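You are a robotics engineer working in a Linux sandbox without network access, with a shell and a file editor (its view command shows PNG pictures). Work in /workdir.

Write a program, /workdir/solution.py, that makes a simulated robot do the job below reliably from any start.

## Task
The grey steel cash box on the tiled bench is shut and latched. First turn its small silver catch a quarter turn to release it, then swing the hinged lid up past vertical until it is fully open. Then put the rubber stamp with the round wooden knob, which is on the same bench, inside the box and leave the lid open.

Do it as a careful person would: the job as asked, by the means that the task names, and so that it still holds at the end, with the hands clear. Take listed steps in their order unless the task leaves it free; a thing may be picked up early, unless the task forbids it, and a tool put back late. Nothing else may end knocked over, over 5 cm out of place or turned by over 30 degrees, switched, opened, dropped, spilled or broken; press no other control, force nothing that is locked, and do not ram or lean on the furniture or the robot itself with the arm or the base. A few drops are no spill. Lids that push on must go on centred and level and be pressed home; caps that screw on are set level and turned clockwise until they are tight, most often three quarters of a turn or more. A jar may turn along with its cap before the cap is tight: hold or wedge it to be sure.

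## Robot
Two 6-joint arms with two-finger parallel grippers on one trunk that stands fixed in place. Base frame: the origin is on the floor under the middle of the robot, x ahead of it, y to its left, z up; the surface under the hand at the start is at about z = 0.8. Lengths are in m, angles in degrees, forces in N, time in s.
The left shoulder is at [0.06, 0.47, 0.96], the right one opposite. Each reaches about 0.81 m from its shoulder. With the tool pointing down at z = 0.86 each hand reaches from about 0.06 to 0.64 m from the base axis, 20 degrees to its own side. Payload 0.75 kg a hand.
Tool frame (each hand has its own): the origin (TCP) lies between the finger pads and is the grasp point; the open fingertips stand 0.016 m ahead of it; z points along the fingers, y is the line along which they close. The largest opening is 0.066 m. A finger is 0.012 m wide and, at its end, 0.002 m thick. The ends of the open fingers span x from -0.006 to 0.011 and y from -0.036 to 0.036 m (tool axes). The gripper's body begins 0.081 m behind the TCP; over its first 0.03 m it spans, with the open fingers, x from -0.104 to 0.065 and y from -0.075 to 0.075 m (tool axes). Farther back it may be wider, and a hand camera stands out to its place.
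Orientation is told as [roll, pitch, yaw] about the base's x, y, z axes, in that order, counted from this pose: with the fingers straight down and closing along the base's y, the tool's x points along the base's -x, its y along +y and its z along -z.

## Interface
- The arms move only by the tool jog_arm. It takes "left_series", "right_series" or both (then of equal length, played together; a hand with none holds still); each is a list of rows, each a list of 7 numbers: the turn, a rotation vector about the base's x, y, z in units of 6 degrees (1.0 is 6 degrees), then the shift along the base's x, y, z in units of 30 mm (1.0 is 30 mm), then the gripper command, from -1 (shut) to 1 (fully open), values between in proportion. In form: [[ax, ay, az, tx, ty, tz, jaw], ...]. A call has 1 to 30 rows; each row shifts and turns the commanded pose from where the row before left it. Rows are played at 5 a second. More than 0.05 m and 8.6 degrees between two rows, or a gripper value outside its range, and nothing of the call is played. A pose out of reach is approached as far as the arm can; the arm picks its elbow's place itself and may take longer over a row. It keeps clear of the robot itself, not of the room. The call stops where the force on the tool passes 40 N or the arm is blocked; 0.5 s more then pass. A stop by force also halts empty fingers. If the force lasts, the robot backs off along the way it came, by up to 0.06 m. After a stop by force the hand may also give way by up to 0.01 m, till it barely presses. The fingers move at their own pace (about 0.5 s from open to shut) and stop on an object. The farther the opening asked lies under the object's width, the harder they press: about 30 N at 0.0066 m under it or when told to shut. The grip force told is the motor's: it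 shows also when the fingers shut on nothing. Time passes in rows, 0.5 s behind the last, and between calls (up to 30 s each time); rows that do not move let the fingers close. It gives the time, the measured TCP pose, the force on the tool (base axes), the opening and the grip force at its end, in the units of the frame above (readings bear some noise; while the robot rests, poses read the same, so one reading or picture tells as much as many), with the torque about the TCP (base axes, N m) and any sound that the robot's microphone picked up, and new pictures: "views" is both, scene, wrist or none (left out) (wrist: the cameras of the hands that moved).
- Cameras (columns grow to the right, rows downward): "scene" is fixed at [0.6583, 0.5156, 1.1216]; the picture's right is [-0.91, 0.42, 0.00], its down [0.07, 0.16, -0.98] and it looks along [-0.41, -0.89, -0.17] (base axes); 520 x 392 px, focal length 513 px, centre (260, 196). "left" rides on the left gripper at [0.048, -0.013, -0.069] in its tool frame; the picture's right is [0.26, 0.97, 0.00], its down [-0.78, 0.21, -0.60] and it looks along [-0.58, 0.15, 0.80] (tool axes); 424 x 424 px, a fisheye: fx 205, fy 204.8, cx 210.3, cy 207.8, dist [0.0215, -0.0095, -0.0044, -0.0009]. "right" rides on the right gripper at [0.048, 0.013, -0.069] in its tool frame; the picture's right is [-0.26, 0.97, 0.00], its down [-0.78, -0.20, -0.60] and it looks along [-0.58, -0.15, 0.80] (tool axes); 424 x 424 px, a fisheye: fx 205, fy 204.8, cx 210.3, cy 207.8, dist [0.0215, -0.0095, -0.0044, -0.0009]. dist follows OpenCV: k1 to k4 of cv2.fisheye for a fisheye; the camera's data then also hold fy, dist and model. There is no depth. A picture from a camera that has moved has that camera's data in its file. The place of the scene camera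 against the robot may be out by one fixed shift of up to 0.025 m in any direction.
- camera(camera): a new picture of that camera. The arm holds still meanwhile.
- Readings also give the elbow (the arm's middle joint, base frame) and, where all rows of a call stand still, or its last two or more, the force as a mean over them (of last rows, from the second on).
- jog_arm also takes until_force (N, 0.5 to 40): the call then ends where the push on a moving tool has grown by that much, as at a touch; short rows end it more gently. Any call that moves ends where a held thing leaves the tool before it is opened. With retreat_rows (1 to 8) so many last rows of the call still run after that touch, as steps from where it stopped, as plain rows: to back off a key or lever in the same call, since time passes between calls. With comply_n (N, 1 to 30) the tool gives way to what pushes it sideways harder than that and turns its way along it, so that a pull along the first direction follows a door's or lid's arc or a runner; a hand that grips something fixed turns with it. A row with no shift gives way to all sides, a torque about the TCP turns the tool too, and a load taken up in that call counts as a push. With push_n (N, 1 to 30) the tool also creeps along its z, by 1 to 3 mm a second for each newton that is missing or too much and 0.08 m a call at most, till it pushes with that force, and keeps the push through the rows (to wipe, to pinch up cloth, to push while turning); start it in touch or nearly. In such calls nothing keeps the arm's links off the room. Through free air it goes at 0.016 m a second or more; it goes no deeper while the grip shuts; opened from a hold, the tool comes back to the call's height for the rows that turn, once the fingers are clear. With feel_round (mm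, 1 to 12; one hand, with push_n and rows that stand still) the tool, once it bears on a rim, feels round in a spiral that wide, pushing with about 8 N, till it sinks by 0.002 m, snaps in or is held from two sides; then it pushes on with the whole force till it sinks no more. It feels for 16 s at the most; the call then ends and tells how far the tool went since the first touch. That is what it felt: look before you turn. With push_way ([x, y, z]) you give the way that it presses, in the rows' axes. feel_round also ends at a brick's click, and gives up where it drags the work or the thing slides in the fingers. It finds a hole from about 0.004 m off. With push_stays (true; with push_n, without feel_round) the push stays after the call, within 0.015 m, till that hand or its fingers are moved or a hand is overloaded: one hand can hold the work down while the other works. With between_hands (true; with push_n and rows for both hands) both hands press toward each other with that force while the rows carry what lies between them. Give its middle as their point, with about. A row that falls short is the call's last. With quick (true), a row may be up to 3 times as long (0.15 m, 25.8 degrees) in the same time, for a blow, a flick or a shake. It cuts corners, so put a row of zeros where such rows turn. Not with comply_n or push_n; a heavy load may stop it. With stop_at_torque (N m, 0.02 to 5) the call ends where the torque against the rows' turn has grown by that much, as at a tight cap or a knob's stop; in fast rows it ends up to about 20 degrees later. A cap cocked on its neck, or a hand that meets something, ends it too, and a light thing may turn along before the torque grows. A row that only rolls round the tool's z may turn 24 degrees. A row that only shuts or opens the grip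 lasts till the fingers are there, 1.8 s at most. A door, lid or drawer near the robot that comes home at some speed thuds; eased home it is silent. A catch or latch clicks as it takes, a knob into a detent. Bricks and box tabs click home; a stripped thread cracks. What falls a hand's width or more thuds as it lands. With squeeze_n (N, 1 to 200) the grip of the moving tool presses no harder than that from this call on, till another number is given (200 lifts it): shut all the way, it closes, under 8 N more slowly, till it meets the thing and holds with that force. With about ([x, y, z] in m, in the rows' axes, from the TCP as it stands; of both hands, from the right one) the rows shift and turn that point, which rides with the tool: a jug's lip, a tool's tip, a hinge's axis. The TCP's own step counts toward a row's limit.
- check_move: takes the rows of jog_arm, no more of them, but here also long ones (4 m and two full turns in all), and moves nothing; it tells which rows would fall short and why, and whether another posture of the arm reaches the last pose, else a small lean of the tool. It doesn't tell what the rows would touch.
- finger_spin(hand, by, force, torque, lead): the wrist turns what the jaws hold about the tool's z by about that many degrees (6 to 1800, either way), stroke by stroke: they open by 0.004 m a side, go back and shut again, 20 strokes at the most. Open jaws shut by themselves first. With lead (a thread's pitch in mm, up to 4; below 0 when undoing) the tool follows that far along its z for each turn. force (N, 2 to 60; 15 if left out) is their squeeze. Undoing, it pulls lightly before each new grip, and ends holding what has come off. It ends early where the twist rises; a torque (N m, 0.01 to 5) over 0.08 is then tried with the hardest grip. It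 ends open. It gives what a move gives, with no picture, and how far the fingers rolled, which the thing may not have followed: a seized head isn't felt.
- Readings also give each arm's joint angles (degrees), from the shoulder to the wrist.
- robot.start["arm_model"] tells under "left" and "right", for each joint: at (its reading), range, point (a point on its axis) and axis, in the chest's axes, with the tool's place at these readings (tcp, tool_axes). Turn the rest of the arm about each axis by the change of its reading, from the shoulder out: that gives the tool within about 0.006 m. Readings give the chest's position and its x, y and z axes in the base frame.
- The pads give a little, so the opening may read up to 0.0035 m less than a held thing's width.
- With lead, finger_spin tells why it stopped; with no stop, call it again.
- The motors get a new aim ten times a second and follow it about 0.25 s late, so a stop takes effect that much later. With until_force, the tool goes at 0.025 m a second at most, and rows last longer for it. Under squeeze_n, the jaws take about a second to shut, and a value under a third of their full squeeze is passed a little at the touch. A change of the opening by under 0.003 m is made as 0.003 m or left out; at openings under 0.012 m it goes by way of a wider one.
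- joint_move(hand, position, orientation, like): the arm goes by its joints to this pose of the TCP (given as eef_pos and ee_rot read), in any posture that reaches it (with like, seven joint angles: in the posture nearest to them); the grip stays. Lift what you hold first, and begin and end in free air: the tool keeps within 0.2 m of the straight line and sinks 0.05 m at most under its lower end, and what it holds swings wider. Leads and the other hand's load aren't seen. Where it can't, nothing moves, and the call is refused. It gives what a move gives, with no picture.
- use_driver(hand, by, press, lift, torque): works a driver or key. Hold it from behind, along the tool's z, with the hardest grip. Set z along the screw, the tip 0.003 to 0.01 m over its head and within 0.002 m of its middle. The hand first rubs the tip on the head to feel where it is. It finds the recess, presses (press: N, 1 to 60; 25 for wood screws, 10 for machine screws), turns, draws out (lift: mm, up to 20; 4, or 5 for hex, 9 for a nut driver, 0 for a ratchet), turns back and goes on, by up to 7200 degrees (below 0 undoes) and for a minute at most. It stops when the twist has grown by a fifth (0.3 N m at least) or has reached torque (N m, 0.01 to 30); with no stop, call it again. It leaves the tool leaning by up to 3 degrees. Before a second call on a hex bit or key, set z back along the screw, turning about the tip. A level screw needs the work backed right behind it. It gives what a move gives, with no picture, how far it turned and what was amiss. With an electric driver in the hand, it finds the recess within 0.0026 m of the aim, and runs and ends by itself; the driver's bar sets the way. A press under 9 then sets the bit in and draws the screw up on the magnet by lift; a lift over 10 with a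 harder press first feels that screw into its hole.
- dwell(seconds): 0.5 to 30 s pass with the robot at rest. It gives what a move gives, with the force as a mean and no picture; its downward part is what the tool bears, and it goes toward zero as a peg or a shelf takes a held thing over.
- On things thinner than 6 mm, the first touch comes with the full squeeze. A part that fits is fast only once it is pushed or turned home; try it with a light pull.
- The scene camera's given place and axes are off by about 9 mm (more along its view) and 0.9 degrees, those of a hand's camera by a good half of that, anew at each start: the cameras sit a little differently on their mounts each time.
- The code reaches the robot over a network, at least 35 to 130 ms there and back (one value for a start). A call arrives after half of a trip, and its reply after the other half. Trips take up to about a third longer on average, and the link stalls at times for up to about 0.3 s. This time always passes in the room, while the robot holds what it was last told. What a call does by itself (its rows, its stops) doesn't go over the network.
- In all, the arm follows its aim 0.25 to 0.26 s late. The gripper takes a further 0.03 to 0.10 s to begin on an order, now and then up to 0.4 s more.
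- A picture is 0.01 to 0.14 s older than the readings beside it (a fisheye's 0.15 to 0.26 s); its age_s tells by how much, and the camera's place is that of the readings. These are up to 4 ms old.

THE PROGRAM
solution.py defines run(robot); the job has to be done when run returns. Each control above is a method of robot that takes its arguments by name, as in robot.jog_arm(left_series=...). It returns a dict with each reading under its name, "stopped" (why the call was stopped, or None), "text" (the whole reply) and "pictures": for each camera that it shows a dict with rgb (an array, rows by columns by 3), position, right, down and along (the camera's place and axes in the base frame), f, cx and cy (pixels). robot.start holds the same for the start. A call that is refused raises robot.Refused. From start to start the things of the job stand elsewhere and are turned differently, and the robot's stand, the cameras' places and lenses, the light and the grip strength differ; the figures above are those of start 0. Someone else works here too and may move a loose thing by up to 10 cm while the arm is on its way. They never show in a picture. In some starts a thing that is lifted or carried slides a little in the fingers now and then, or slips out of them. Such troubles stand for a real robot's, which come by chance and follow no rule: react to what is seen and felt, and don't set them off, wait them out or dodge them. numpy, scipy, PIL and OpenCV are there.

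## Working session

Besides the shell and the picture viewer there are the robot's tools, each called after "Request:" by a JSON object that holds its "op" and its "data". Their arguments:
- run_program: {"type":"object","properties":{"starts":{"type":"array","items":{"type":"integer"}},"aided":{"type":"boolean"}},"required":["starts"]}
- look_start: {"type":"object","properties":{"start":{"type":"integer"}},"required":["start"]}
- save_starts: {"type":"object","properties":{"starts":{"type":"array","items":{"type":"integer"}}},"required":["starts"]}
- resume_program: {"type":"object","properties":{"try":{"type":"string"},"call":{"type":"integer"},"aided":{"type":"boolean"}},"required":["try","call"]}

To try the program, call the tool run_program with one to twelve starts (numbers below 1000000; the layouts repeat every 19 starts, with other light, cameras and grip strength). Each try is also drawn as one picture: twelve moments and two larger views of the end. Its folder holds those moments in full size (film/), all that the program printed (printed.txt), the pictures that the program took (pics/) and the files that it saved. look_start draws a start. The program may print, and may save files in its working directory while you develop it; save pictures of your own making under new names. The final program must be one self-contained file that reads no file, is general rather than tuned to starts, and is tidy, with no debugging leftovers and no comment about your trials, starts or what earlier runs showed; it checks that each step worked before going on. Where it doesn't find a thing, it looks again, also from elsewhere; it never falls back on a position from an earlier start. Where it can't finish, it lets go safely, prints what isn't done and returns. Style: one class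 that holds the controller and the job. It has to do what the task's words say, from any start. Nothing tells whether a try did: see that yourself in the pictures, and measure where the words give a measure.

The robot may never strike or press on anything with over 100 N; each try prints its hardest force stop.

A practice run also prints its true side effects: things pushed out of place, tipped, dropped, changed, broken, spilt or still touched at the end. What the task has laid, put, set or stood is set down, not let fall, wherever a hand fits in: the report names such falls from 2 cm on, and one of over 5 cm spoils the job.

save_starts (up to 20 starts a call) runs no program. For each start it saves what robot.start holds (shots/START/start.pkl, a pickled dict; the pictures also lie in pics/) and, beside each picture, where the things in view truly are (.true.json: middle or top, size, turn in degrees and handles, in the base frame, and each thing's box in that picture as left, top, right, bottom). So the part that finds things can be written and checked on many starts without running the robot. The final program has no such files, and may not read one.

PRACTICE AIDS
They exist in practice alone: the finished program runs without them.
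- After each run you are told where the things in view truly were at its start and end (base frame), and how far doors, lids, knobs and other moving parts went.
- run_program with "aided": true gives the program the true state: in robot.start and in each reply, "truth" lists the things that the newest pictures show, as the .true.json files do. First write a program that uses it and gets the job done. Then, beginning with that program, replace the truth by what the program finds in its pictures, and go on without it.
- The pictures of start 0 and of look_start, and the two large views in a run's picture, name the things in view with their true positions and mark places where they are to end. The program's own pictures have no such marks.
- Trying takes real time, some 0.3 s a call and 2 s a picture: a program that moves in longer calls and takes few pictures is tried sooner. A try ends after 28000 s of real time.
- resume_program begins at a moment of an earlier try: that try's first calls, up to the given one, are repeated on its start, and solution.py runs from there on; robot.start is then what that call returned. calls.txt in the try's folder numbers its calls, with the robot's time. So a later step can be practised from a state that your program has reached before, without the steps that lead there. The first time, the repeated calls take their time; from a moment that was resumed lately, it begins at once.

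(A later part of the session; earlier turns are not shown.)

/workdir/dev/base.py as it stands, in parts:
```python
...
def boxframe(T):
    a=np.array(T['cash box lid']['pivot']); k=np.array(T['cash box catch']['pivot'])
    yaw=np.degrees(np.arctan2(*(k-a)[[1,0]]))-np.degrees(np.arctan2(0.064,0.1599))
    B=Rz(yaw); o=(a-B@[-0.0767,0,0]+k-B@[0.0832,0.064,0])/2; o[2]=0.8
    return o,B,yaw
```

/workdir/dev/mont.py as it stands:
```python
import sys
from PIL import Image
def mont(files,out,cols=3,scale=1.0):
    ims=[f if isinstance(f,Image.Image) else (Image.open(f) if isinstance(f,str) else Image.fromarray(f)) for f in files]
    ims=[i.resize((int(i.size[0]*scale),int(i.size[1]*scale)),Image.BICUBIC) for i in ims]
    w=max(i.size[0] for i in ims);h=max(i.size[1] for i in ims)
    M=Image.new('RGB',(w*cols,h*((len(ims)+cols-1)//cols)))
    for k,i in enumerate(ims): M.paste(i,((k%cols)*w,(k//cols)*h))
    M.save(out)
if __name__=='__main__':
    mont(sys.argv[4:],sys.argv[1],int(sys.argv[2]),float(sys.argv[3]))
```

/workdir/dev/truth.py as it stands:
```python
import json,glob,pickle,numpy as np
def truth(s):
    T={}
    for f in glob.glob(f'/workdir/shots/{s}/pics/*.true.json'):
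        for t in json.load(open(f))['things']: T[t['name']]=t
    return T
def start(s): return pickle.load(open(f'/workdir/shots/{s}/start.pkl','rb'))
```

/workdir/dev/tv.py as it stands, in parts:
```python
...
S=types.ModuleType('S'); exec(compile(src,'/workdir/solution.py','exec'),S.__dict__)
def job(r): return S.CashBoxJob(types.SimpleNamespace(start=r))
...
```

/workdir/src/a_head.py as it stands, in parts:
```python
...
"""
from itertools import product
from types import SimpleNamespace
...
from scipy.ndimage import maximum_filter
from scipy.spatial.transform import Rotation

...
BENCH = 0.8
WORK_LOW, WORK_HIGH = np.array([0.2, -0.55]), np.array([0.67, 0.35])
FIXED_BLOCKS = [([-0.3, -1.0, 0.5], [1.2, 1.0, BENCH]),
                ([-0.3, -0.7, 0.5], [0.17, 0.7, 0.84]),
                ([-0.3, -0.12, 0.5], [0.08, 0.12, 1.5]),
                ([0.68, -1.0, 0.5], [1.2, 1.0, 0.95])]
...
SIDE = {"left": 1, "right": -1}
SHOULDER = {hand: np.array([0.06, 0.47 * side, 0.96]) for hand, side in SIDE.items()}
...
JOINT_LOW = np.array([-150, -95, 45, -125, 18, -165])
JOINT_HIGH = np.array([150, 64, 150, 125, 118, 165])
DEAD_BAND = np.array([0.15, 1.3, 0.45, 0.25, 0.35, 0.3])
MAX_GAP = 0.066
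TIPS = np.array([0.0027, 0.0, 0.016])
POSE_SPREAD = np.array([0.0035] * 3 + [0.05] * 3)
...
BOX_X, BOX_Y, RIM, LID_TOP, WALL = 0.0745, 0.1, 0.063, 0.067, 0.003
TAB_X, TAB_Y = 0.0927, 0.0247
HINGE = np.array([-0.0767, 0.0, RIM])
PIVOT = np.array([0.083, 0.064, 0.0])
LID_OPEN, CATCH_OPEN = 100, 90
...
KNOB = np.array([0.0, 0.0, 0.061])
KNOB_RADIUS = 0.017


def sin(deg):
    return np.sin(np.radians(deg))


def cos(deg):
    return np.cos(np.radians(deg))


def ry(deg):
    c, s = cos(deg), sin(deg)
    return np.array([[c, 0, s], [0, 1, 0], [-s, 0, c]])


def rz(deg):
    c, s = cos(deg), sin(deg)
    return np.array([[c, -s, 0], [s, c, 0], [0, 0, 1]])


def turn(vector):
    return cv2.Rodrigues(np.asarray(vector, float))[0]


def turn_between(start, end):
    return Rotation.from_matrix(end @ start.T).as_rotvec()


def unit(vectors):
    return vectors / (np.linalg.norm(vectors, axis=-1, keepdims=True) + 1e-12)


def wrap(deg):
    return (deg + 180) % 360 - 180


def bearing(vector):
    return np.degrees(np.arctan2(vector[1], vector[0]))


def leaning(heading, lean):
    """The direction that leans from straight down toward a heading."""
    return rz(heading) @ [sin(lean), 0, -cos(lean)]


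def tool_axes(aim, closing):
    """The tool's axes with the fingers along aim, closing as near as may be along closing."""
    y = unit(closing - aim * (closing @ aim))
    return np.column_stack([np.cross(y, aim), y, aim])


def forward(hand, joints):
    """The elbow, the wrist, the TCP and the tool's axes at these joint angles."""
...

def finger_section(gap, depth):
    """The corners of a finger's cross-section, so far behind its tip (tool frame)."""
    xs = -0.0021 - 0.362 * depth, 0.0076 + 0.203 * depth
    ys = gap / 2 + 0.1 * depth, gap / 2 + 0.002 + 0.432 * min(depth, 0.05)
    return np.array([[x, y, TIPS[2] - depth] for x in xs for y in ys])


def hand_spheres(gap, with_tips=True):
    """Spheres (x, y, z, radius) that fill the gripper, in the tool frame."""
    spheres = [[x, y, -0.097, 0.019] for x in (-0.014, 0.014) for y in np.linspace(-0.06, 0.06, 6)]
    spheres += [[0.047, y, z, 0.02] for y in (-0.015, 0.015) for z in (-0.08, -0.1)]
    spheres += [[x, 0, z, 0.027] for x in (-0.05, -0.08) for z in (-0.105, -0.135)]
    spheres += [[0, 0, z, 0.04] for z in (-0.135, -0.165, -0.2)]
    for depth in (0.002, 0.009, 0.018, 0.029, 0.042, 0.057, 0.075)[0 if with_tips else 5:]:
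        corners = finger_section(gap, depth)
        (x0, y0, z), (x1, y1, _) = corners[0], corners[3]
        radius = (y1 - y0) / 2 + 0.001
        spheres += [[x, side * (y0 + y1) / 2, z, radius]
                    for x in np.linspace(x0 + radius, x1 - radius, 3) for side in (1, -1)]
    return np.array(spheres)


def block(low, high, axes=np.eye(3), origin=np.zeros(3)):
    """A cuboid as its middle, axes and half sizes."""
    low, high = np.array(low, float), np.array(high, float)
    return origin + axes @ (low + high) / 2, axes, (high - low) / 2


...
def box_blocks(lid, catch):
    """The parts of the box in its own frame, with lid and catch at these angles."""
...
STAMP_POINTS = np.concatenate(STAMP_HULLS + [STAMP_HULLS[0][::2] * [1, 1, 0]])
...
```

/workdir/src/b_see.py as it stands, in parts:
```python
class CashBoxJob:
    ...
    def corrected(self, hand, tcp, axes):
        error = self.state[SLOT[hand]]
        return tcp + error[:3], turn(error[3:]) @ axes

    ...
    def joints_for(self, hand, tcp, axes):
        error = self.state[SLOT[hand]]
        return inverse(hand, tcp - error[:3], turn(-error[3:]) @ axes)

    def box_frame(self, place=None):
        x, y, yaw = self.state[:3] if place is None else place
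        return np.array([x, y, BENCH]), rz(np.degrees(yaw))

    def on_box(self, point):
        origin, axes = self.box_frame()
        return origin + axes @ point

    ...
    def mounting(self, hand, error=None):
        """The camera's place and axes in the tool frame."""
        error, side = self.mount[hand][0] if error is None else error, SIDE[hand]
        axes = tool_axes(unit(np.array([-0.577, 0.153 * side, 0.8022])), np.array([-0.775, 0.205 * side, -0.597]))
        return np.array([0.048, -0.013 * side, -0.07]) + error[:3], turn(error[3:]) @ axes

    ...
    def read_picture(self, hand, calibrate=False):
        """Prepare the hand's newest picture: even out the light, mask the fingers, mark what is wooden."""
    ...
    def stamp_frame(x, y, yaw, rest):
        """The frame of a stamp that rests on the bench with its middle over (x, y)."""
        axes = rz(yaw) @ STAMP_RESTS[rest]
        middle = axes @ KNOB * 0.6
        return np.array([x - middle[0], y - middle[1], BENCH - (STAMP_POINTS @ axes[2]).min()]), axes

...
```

View /workdir/pics/a.png

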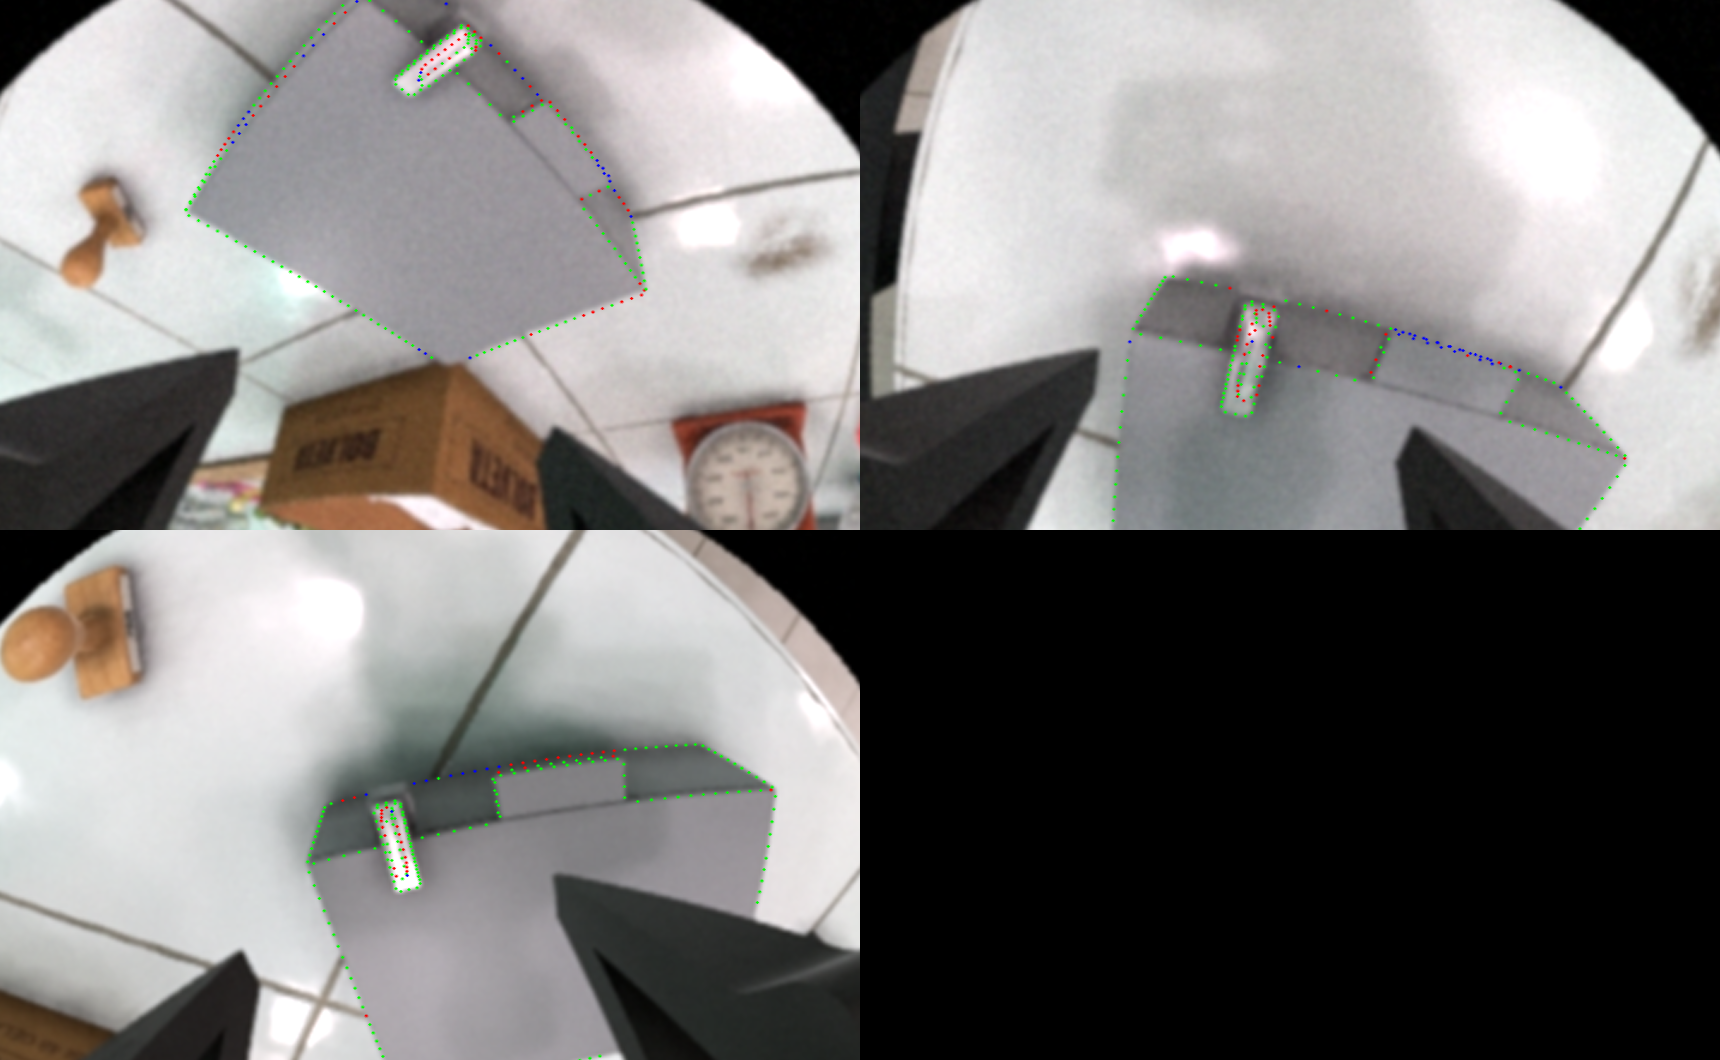

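```bash
cd /workdir/src && python - <<'E'
s=open('a_head.py').read()
s=s.replace("from itertools import product","from functools import lru_cache\nfrom itertools import product")
s=s.replace("def hand_spheres(gap, with_tips=True):","@lru_cache(maxsize=None)\ndef hand_spheres(gap, with_tips):")
s=s.replace('''MAX_GAP = 0.066
''','''PARKED = {hand: np.array([-20 * side, -35, 125, 0, 65, 0]) for hand, side in SIDE.items()}
STILL = np.zeros(6)
MAX_GAP = 0.066
''')
s=s.replace('''KNOB_RADIUS = 0.017
''','''KNOB_RADIUS = 0.017
STAMP_SPHERES = np.array([[-0.018, 0, 0.014, 0.019], [0.018, 0, 0.014, 0.019], [0, 0, 0.04, 0.012], [*KNOB, KNOB_RADIUS]])
''')
s=s.replace('''def finger_section''','''def strain(joints):
    """How awkward a posture is; infinite where it is too near the arm's limits."""
    if (joints < JOINT_LOW).any() or (joints > JOINT_HIGH).any():
        return np.inf
    return (0.08 * abs(joints[3]) + 0.4 * max(0, 60 - joints[2]) + 0.3 * max(0, 35 - joints[4])
            + 0.1 * max(0, abs(joints[5]) - 130))


def rows_between(start, end, step):
    """Rows of jog_arm, without the gripper's value, that lead from one pose to another."""
    rotation, shift = np.degrees(turn_between(start[1], end[1])), end[0] - start[0]
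    count = int(np.ceil(max(np.linalg.norm(rotation) / 7, np.linalg.norm(shift) / step, 1)))
    return [np.concatenate([rotation / 6, shift / 0.03]) / count] * count


def finger_section''')
open('a_head.py','w').write(s)
E
cat > c_move.py <<'E'

    # ---------------------------------------------------------------- moving

    def jog(self, hand, rows, views="none", **options):
        """Play rows with the hand's present opening; tells whether they all ran."""
        jaw = float(2 * self.gap[hand] / MAX_GAP - 1)
        for first in range(0, len(rows), 30):
            series = [[*map(float, row), jaw] for row in rows[first:first + 30]]
            self.now = self.robot.jog_arm(**{hand + "_series": series}, views=views, **options)
            if self.now["stopped"]:
                self.lag[hand] = np.zeros(6)
                return False
        return True

    def follow(self, hand, postures, step=0.03, gain=1.0):
        """Go through these postures, aiming each joint past its goal by the lag that friction gives it."""
        start = aim = self.joints(hand)
        lag, rows = self.lag[hand], []
        last = forward(hand, aim + lag)[2:]
        for posture in postures:
            change = wrap(posture - aim)
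            moving = abs(change) > 0.06
            lag = np.where(moving, lag + gain * (np.sign(change) * DEAD_BAND - lag), lag)
            aim = np.where(moving, posture, aim)
            pose = forward(hand, aim + lag)[2:]
            rows += rows_between(last, pose, step)
            last = pose
        if not self.jog(hand, rows + [STILL]):
            return False
        end = self.joints(hand)
        arrived = wrap(end - start) * np.sign(lag) > 0.1
        self.lag[hand] = np.where(arrived, np.sign(lag) * DEAD_BAND, wrap(aim + lag - end).clip(-DEAD_BAND, DEAD_BAND))
        return True

    def line(self, hand, tcp, axes, step=0.015, gain=1.0):
        """Move the tool straight to a pose."""
        here, turned = self.pose(hand)
        rotation = turn_between(turned, axes)
        count = int(np.ceil(max(np.linalg.norm(tcp - here) / step, np.linalg.norm(rotation) / 0.1, 1)))
        postures = [self.joints_for(hand, here + (tcp - here) * t, turn(rotation * t) @ turned)
                    for t in np.arange(1, count + 1) / count]
        return self.follow(hand, postures, gain=gain)

    def settle(self, hand, tcp, axes, tolerance=0.0015, tries=5):
        """Move straight to a pose and correct what is left; gives the remaining distance."""
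        for attempt in range(tries):
            ran = self.line(hand, tcp, axes, gain=0.75 if attempt else 1.0)
            off = np.linalg.norm(self.pose(hand)[0] - tcp)
            if off < tolerance or not ran:
                break
        return off

    def withdraw(self, hand, distance):
        """Draw the tool back along its fingers."""
        tcp, axes = self.pose(hand)
        self.settle(hand, tcp - distance * axes[:, 2], axes, 0.008, 3)

    def set_gap(self, hand, gap):
        """Open or shut the fingers and wait for them; gives the opening reached."""
        self.gap[hand] = gap
        self.jog(hand, [STILL] * 4)
        return self.now[hand + "_finger_gap"]

    def look(self, hand, calibrate=False):
        self.jog(hand, [STILL], views="wrist")
        return self.read_picture(hand, calibrate)

    # ---------------------------------------------------------------- planning

    def arm_spheres(self, hand, joints, gap, with_tips=True):
        """Centres and radii of spheres that fill the forearm, the gripper and what it holds."""
        elbow, wrist, *pose = forward(hand, joints)
        tcp, axes = self.corrected(hand, *pose)
        local = np.concatenate([hand_spheres(round(gap, 3), with_tips), self.load[hand]])
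        return (np.concatenate([np.linspace(elbow, wrist, 8), tcp + local[:, :3] @ axes.T]),
                np.concatenate([[0.04] * 8, local[:, 3]]))

    def obstacles(self, hand, lid=None, with_stamp=True, other_parked=False):
        """All that this arm must keep off, as cuboids and as the other arm's spheres."""
        cuboids = [block(*limits) for limits in FIXED_BLOCKS]
        if self.box_known:
            lid = self.lid if lid is None else lid
            parts = box_blocks(lid, self.catch)
            if lid:
                del parts["body"]
                for axis, side in product((0, 1), (0, 1)):
                    limits = np.array([[-BOX_X, -BOX_Y, 0], [BOX_X, BOX_Y, RIM]])
                    limits[1 - side, axis] = limits[side, axis] + WALL * (1 - 2 * side)
                    parts[axis, side] = block(*limits)
            origin, axes = self.box_frame()
            cuboids += [(origin + axes @ middle, axes @ turned, half) for middle, turned, half in parts.values()]
        else:
            cuboids.append(block([*WORK_LOW, BENCH], [*WORK_HIGH, BENCH + 0.09]))
        if self.stamp is not None and with_stamp:
            cuboids.append(block([-0.034, -0.02, 0], [0.034, 0.02, 0.08], self.stamp.axes, self.stamp.origin))
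        other = self.other(hand)
        middles, axes, halves = map(np.array, zip(*cuboids))
        return SimpleNamespace(middles=middles, axes=axes, halves=halves, arm=self.arm_spheres(
            other, PARKED[other] if other_parked else self.joints(other), MAX_GAP))

    @staticmethod
    def other(hand):
        return "right" if hand == "left" else "left"

    def clearance(self, hand, joints, scene, gap, with_tips=True):
        """The least distance between the arm in this posture and the obstacles."""
        centres, radii = self.arm_spheres(hand, joints, gap, with_tips)
        beyond = abs((centres - scene.middles[:, None]) @ scene.axes) - scene.halves[:, None]
        to_blocks = np.linalg.norm(beyond.clip(0), axis=2) + beyond.max(2).clip(None, 0) - radii
        to_arm = cdist(centres, scene.arm[0]) - radii[:, None] - scene.arm[1] - 0.015
        over_flat_things = (centres[:, 2] - radii)[radii > 0.0185][:31] - BENCH - 0.014
        return min(to_blocks.min(), to_arm.min(), over_flat_things.min())

    def cost(self, hand, poses, scene, gap, with_tips=True):
        """What speaks against these poses: awkward postures and little room; infinite if one won't do."""
        postures = [self.joints_for(hand, *pose) for pose in poses]
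        awkward = max(map(strain, postures))
        if awkward == np.inf or any(abs(a - b).max() > 150 for a, b in zip(postures, postures[1:])):
            return np.inf
        room = min(self.clearance(hand, joints, scene, gap, with_tips) for joints in postures)
        return awkward + 1000 * max(0, 0.022 - room) if room > 0.006 else np.inf

    def detour(self, hand, pose):
        """A small cost for being far from a pose, so that a plan is kept while it is good."""
        return 0.03 * abs(self.joints_for(hand, *pose) - self.joints(hand)).max()

    @staticmethod
    def cheapest(options, cost_of):
        """The best of (base cost, option) pairs, where cost_of(option) adds to the base; None if none will do."""
        best, least = None, np.inf
        for base, option in sorted(options, key=lambda pair: pair[0]):
            if base >= least:
                break
            total = base + cost_of(option)
            if total < least:
                best, least = option, total
        return best, least

    def route(self, hand, goal, margin):
        """Postures that lead to a goal and keep off the obstacles, or None."""
        start, scene, gap = self.joints(hand), self.obstacles(hand), self.gap[hand]
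        ends = [(forward(hand, q)[2], self.clearance(hand, q, scene, gap)) for q in (start, goal)]

        def between(a, b):
            return np.linspace(a, b, int(np.ceil((abs(b - a) / [2, 2, 3, 5, 5, 7]).max())) + 2)[1:]

        def free(a, b):
            for joints in self.random.permutation(between(a, b)):
                tcp = forward(hand, joints)[2]
                need = min(margin, *[room - 0.003 + 0.25 * np.linalg.norm(tcp - end) for end, room in ends])
                if self.clearance(hand, joints, scene, gap) < need:
                    return False
            return True

        def length(*stops):
            return sum(np.linalg.norm((b - a) * [1, 1, 0.7, 0.4, 0.4, 0.15]) for a, b in zip(stops, stops[1:]))

        if free(start, goal):
            return between(start, goal)
        spread = np.array([20, 25, 25, 25, 25, 15]) * self.random.uniform(0.2, 1.6, (400, 1))
        vias = start + (goal - start) * self.random.uniform(0, 1, (400, 1)) + self.random.normal(0, spread)
        vias = sorted(vias.clip(JOINT_LOW + 2, JOINT_HIGH - 2), key=lambda via: length(start, via, goal))
        leaving, arriving = [], []
        for via in vias:
            leaves, arrives = free(start, via), free(via, goal)
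            ways = [[via]] if leaves and arrives else (
                [[via, b] for b in arriving[:6]] * leaves + [[a, via] for a in leaving[:6]] * arrives)
            for way in ways:
                if len(way) == 1 or free(*way):
                    stops = [start, *way, goal]
                    return np.concatenate([between(a, b) for a, b in zip(stops, stops[1:])])
            leaving += [via] * leaves
            arriving += [via] * arrives
        return None

    def travel(self, hand, goal):
        """Bring the arm to a posture through free air; tells whether it got there."""
        for margin in (0.03, 0.022, 0.015):
            if abs(self.joints(hand) - goal).max() < 2.5:
                break
            postures = self.route(hand, goal, margin)
            if postures is not None and not self.follow(hand, postures):
                return False
        return abs(self.joints(hand) - goal).max() < 4

    def park(self, hand):
        return self.travel(hand, PARKED[hand])

    def look_at(self, hand, target, distance, lean=25, swing=0, calibrate=False):
        """Take a picture of a place from about this distance and side; None if the arm can't."""
        scene, options = self.obstacles(hand, other_parked=True), []
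        for scale, tilt, aside in product((1, 0.85, 0.7, 1.2), range(0, 61, 10), range(-60, 61, 15)):
            heading = bearing(target - SHOULDER[hand]) + aside
            axes = tool_axes(leaning(heading, tilt), rz(heading) @ Y)
            tcp = target - axes @ (scale * distance * unit(np.array([-0.08, 0, 1])) + self.mounting(hand)[0])
            options.append((0.5 * abs(tilt - lean) + 0.4 * abs(aside - swing) + 50 * abs(scale - 1), (tcp, axes)))
        pose, _ = self.cheapest(options, lambda pose: self.cost(hand, [pose], scene, MAX_GAP))
        if pose is None:
            return None
        self.park(self.other(hand))
        self.travel(hand, self.joints_for(hand, *pose))
        return self.look(hand, calibrate)
E
sed -i 's/^from scipy.spatial.transform import Rotation/from scipy.spatial.distance import cdist\nfrom scipy.spatial.transform import Rotation/' a_head.py
cat > d_plan.py <<'E'

    # ---------------------------------------------------------------- poses for the three steps

    def catch_pose(self, plan, angle, back=0.0):
        """The fingers astride the catch's wing, with the catch at this angle."""
        along = self.box_frame()[1] @ rz(angle) @ X
        axes = tool_axes(plan.aim, plan.flip * np.cross(plan.aim, along))
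        wing = self.on_box(PIVOT + 0.079 * Z) - 0.002 * along
        return wing + (0.004 - back) * plan.aim - axes @ TIPS, axes

    def plan_catch(self):
        """Choose the hand and its lean for turning the catch."""
        pivot, across = self.on_box(PIVOT), self.box_frame()[1] @ rz(self.catch) @ Y
        scenes, options = {hand: self.obstacles(hand, other_parked=True) for hand in SIDE}, []
        for hand, lean, aside, flip in product(SIDE, range(0, 56, 4), range(-45, 46, 15), (1, -1)):
            aim = leaning(bearing(pivot - SHOULDER[hand]) + aside, lean)
            plan = SimpleNamespace(hand=hand, aim=aim, flip=flip)
            pose = self.catch_pose(plan, self.catch, 0.05)
            options.append((lean + 25 * abs(aim @ across) + self.detour(hand, pose), plan))

        def cost_of(plan):
            poses = [self.catch_pose(plan, angle, back) for angle, back in (
                (self.catch, 0.045), (self.catch, 0), (50, 0), (100, 0), (100, 0.04))]
            return self.cost(plan.hand, poses, scenes[plan.hand], CATCH_GAP, with_tips=False)

        return self.cheapest(options, cost_of)[0]

    def fork_pose(self, plan, lid, back=0.0):
        """The open fingers round the tab, the lower one under it, with the lid at this angle.

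        A pitch is the fingers' slope seen along the hinge, a skew their angle toward the hinge's line.
        """
        pitch, skew = plan.first + (plan.last - plan.first) * np.clip(lid / LID_OPEN, 0, 1)
        origin, box = self.box_frame()
        ahead, upward = ry(-pitch) @ -X, ry(-pitch) @ Z
        aim = box @ (ahead * cos(skew) + Y * sin(skew))
        axes = tool_axes(aim, plan.flip * box @ upward)
        depth = np.interp(lid, [10, 25], [0.0135 / cos(pitch), 0.028]) - 0.004 * abs(sin(skew))
        tip = HINGE + ry(-lid) @ X * (TAB_X - HINGE[0]) - depth * ry(-max(pitch, lid)) @ X
        return origin + box @ (tip + upward * FORK_GAP / 2) - axes @ TIPS - back * aim, axes

    def plan_lid(self):
        """Choose the hand and how it leans at the start and the end of the lid's swing."""
        options = []
        for hand, flip in product(SIDE, (1, -1)):
            scenes = {lid: self.obstacles(hand, lid, other_parked=True) for lid in (0, 20, 40, 60, 80, LID_OPEN)}

            def rated(lid, pitches, ideal, weight):
                found = []
                for lean in map(np.array, product(pitches, range(-60, 61, 10))):
                    plan = SimpleNamespace(first=lean, last=lean, flip=flip)
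                    poses = [self.fork_pose(plan, lid or FORK_BELOW, back) for back in (0, 0.045)]
                    found.append((weight * abs(lean[0] - ideal) + 0.008 * lean[1] ** 2
                                  + self.detour(hand, poses[1]) * (lid == 0)
                                  + self.cost(hand, poses, scenes[lid], FORK_GAP, with_tips=False), lean))
                return [pair for pair in sorted(found, key=lambda pair: pair[0])[:10] if pair[0] < np.inf]

            for (cost_0, first), (cost_1, last) in product(rated(0, range(25, 51, 5), 36, 1.0),
                                                           rated(LID_OPEN, range(25, 76, 10), 55, 0.5)):
                plan = SimpleNamespace(hand=hand, flip=flip, first=first, last=last, scenes=scenes)
                options.append((cost_0 + cost_1 + 0.05 * abs(first - last).sum(), plan))

        def cost_of(plan):
            return max(self.cost(plan.hand, [self.fork_pose(plan, a) for a in (lid - 1, lid)],
                                 plan.scenes[lid], FORK_GAP, with_tips=False) for lid in (20, 40, 60, 80)) / 2

        return self.cheapest(options, cost_of)[0]

    def pick_pose(self, plan, back=0.0):
        """The open fingers either side of the stamp's knob."""
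        knob = self.stamp.origin + self.stamp.axes @ KNOB
        knob[2] = max(knob[2], BENCH + 0.021)
        return knob - plan.axes @ [0.001, 0, back], plan.axes

    def held_stamp(self, tcp, axes):
        """The stamp's origin and axes in the frame of a tool that grips it at this pose."""
        return (self.stamp.origin - tcp) @ axes, axes.T @ self.stamp.axes

    def place_pose(self, plan, above=0.0):
        """The tool's pose that rests the held stamp on the floor of the box."""
        points = (plan.held[0] + STAMP_POINTS @ plan.held[1].T) @ plan.axes.T
        middle = (points.min(0) + points.max(0)) / 2
        return self.on_box(plan.spot + (WALL + above) * Z) - [middle[0], middle[1], points[:, 2].min()], plan.axes

    def plan_place(self, hand, axes, held):
        """Choose where and how turned the stamp is set down, as it was held or stood upright."""
        scene, options = self.obstacles(hand, with_stamp=False, other_parked=True), []
        up = axes @ held[1][:, 2]
        righted = turn(unit(np.cross(up, Z)) * np.arccos(np.clip(up[2], -1, 1))) @ axes
        for base, yaw, x, y in product([righted] + [axes] * bool(up[2] < 0.9), range(0, 360, 15),
                                       (0.005, -0.018, 0.024), (0, -0.025, 0.025, -0.048, 0.048)):
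            plan = SimpleNamespace(axes=rz(yaw) @ base, held=held, spot=np.array([x, y, 0]))
            options.append((200 * np.hypot(x - 0.005, y) + 30 * (1 + base[2, 2]), plan))

        def cost_of(plan):
            tcp, turned = self.place_pose(plan)
            poses = [(tcp + shift, turned) for shift in (0 * Z, 0.045 * Z, PLACE_ABOVE * Z, -0.06 * turned[:, 2])]
            return self.cost(hand, poses, scene, RELEASE_GAP)

        return self.cheapest(options, cost_of)

    def plan_pick(self):
        """Choose the hand and the grip on the knob so that the stamp can then be set down in the box."""
        options, places = [], {}
        scenes = {hand: self.obstacles(hand, with_stamp=False, other_parked=True) for hand in SIDE}
        for hand, lean, flip in product(SIDE, range(0, 61, 10), (1, -1)):
            if self.stamp.upright:
                headings = bearing(self.stamp.origin - SHOULDER[hand]) + np.arange(-90, 91, 15)
            else:
                headings = bearing(self.stamp.axes[:, 2]) + np.array([0, 180])
            for heading in headings:
                plan = SimpleNamespace(hand=hand, axes=tool_axes(leaning(heading, lean), flip * rz(heading) @ Y),
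                                       kind=(hand, lean, flip, self.stamp.upright or heading))
                options.append((0.4 * lean + 4 * (flip < 0) + self.detour(hand, self.pick_pose(plan, 0.05)), plan))

        def cost_of(plan):
            tcp, axes = self.pick_pose(plan)
            poses = [self.pick_pose(plan, 0.06), (tcp, axes), (tcp + 0.05 * Z, axes)]
            cost = self.cost(plan.hand, poses, scenes[plan.hand], MAX_GAP, with_tips=self.stamp.upright)
            if cost < np.inf and plan.kind not in places:
                places[plan.kind] = self.plan_place(plan.hand, axes, self.held_stamp(tcp, axes))[1]
            return cost + places.get(plan.kind, 0)

        return self.cheapest(options, cost_of)[0]
E
python - <<'E'
s=open('/workdir/src/a_head.py').read()
s=s.replace('''

def sin(deg):''','''
# How the hand works: finger openings, the lid angle at which the fork slips in, the height over the box.
CATCH_GAP, FORK_GAP, RELEASE_GAP = 0.024, 0.036, 0.052
FORK_BELOW = -2
PLACE_ABOVE = 0.095


def sin(deg):''',1)
open('/workdir/src/a_head.py','w').write(s)
E
cat > /workdir/dev/t5.py <<'E'
from tv import *
def setq(J,h,q):
    p,R=S.forward(h,q)[2:]; J.now=dict(J.now); J.now[h+'_eef_pos']=p; J.now[h+'_ee_rot']=S.Rotation.from_matrix(R@np.diag([-1,1,-1.])).as_euler('xyz',degrees=True)
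rng=np.random.default_rng(int(sys.argv[1])); mv=float(sys.argv[2])
for s in range(19):
    J=job(start(s)); T=truth(s); o,B,yaw=boxframe(T); a=rng.uniform(0,6.3); o[:2]+=mv*np.array([np.cos(a),np.sin(a)]); J.state[:3]=o[0],o[1],np.radians(yaw); J.box_known=True
    st=T['rubber stamp']; org,ax=J.stamp_frame(*st['centre'][:2],st['yaw'],0); J.stamp=types.SimpleNamespace(origin=org,axes=ax,upright=True)
    for h in S.SIDE: setq(J,h,S.PARKED[h])
    t=time.time(); out=[s,o[:2].round(2),round(yaw%360)]
    p=J.plan_catch(); out+=['C']+([p.hand[0],round(np.degrees(np.arccos(-p.aim[2]))),J.joints_for(p.hand,*J.catch_pose(p,0))[2:].round()] if p else [None]); J.catch=90; t1=time.time()
    p=J.plan_lid(); out+=['L']+([p.hand[0],p.flip,p.first,p.last,J.joints_for(p.hand,*J.fork_pose(p,0))[2:].round(),J.joints_for(p.hand,*J.fork_pose(p,100))[2:].round()] if p else [None]); J.lid=100; t2=time.time()
    p=J.plan_pick(); out+=['S']
    if p:
        tcp,axes=J.pick_pose(p); pl,c=J.plan_place(p.hand,axes,J.held_stamp(tcp,axes)); out+=[p.hand[0],p.kind[1:3],pl.spot[:2],round(c),J.joints_for(p.hand,*J.place_pose(pl))[2:].round()]
        t3=time.time(); setq(J,p.hand,J.joints_for(p.hand,tcp+[0,0,.05],axes)); J.stamp=None; J.load[p.hand]=np.c_[pl.held[0]+S.STAMP_SPHERES[:,:3]@pl.held[1].T,S.STAMP_SPHERES[:,3]]; J.gap[p.hand]=0.034
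        r=J.route(p.hand,J.joints_for(p.hand,*J.place_pose(pl,S.PLACE_ABOVE)),0.03); out+=['route',None if r is None else len(r),round(time.time()-t3,1)]
    else: out+=[None]
    print(*out,np.round([t1-t,t2-t1,time.time()-t2],1),flush=True)
E
cd /workdir/dev; python t5.py 0 0 | sed 's/\. / /g; s/\.\]/]/g; s/  */ /g'
```

```text
0 [0.48 0.01] 162 C r 0 [55 0 82 72] L r -1 [ 35 -10] [ 45 -30] [ 60 -60 68 19] [ 54 -30 43 -24] S r (20, 1) [0.005 0.025] 12 [60 3 55 -8] route 28 0.0 [0.1 0.3 0.9]
1 [ 0.37 -0.06] 89 C l 0 [69 0 75 30] L l -1 [35 10] [ 35 -10] [ 93 -73 51 16] [ 50 -27 38 -50] S r (0, 1) [0.005 0 ] 1 [ 68 0 72 -79] route 48 0.2 [0.1 0.3 0.3]
2 [0.47 0.03] 218 C r 4 [57 0 77 8] L l 1 [35 20] [55 30] [ 56 60 76 -28] [66 33 52 4] S r (30, 1) [0.005 0 ] 10 [ 59 -14 46 27] route 26 0.0 [0.1 0.3 1.1]
3 [0.53 0.07] 183 C r 16 [51 -5 67 51] L l 1 [35 0] [45 30] [ 88 70 52 -20] [52 -3 37 68] S l (30, 1) [0.005 0 ] 4 [73 -5 38 8] route 17 0.0 [0.1 0.3 1.3]
4 [0.43 0.08] 258 C r 16 [ 46 -0 69 -31] L l -1 [45 40] [55 20] [ 49 57 87 129] [ 71 39 90 146] S r (30, 1) [ 0.024 -0.025] 15 [ 61 16 46 -32] route 25 0.0 [0.1 0.3 1.4]
5 [0.47 0.12] 266 C l 24 [50 -8 59 58] L l -1 [35 50] [55 20] [ 50 68 88 130] [ 70 39 92 144] S r (40, 1) [ 0.024 -0.025] 29 [57 3 33 -5] route 27 0.0 [0.2 0.3 1.2]
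6 [0.52 0.11] 173 C l 4 [ 57 1 76 -41] L l 1 [ 35 -10] [45 20] [102 76 50 -22] [56 -2 40 74] S r (50, 1) [0.005 0.048] 37 [ 58 41 28 -53] route 25 0.0 [0.1 0.3 1.4]
7 [ 0.37 -0.08] 248 C r 0 [ 90 0 67 -27] L r 1 [ 35 -10] [55 0] [132 102 39 -41] [63 11 55 70] S r (0, 1) [0.005 0 ] 0 [ 78 0 68 119] route 18 0.0 [0.1 0.3 0.1]
8 [0.34 0.02] 256 C r 0 [ 69 0 75 -25] L r 1 [ 35 -10] [45 10] [119 98 36 -32] [56 -1 43 82] S r (10, 1) [0.005 0 ] 3 [66 -3 64 18] route 26 0.1 [0.1 0.3 0.3]
9 [0.53 0.06] 177 C l 12 [ 48 0 72 131] L l 1 [35 0] [35 20] [ 92 74 47 -20] [55 21 31 52] S r (40, 1) [0.005 0.048] 30 [ 60 25 36 -39] route 26 0.0 [0.1 0.3 1.3]
10 [0.46 0.03] 100 C l 0 [78 0 71 32] L l -1 [35 10] [ 45 -20] [ 98 -73 53 20] [ 53 -1 41 -70] S r (30, 1) [0.024 0.025] 26 [ 58 -17 49 35] route 35 0.1 [0.1 0.3 2 ]
11 [0.5 0.05] 219 C r 12 [55 0 69 5] L l 1 [35 20] [55 30] [ 55 60 74 -27] [61 31 53 7] S r (40, 1) [ 0.024 -0.025] 18 [ 66 -16 30 23] route 19 0.1 [0.1 0.3 1.4]
12 [ 0.4 -0.03] 173 C r 0 [85 0 68 64] L r -1 [ 50 -10] [ 55 -20] [ 93 -51 49 18] [ 63 -18 52 -34] S r (10, 1) [0.005 0 ] 2 [68 0 62 -1] route 28 0.1 [0.1 0.3 0.3]
13 [0.42 0.02] 250 C r 0 [ 52 0 83 -25] L r 1 [ 35 -10] [35 10] [110 93 35 -25] [54 3 31 79] S r (20, 1) [0.005 0 ] 4 [65 -0 52 1] route 18 0.0 [0.1 0.3 0.3]
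14 [0.46 0.07] 94 C l 0 [86 0 68 41] L l -1 [35 0] [ 55 -20] [105 -77 49 29] [ 53 -2 52 -61] S r (50, 1) [0.024 0.048] 37 [ 62 -55 46 82] route 44 0.2 [0.1 0.3 2 ]
15 [ 0.36 -0.07] 114 C r 0 [ 77 0 72 -49] L l -1 [35 20] [25 10] [108 -97 35 20] [ 54 -45 27 -44] S r (30, -1) [0.005 0 ] 7 [ 99 -36 42 -104] route 37 0.1 [0.1 0.3 1.2]
16 [0.42 0.1 ] 220 C r 8 [52 -2 75 15] L l 1 [35 10] [55 10] [ 71 55 84 -35] [68 35 75 1] S r (30, 1) [0.024 0 ] 23 [57 -3 45 6] route 19 0.0 [0.1 0.3 1.4]
17 [0.54 0.07] 155 C l 8 [ 54 2 74 -24] L l 1 [ 35 -10] [25 0] [104 91 33 -20] [52 38 26 47] S r (40, 1) [0.005 0.048] 24 [ 59 17 34 -25] route 22 0.0 [0.1 0.2 1.2]
18 [0.51 0.09] 190 C l 12 [ 54 4 70 117] L l 1 [35 0] [55 30] [ 89 67 59 -24] [58 -3 44 59] S r (40, 1) [0.005 0.048] 35 [ 58 11 33 -16] route 30 0.0 [0.1 0.3 1.3]
```

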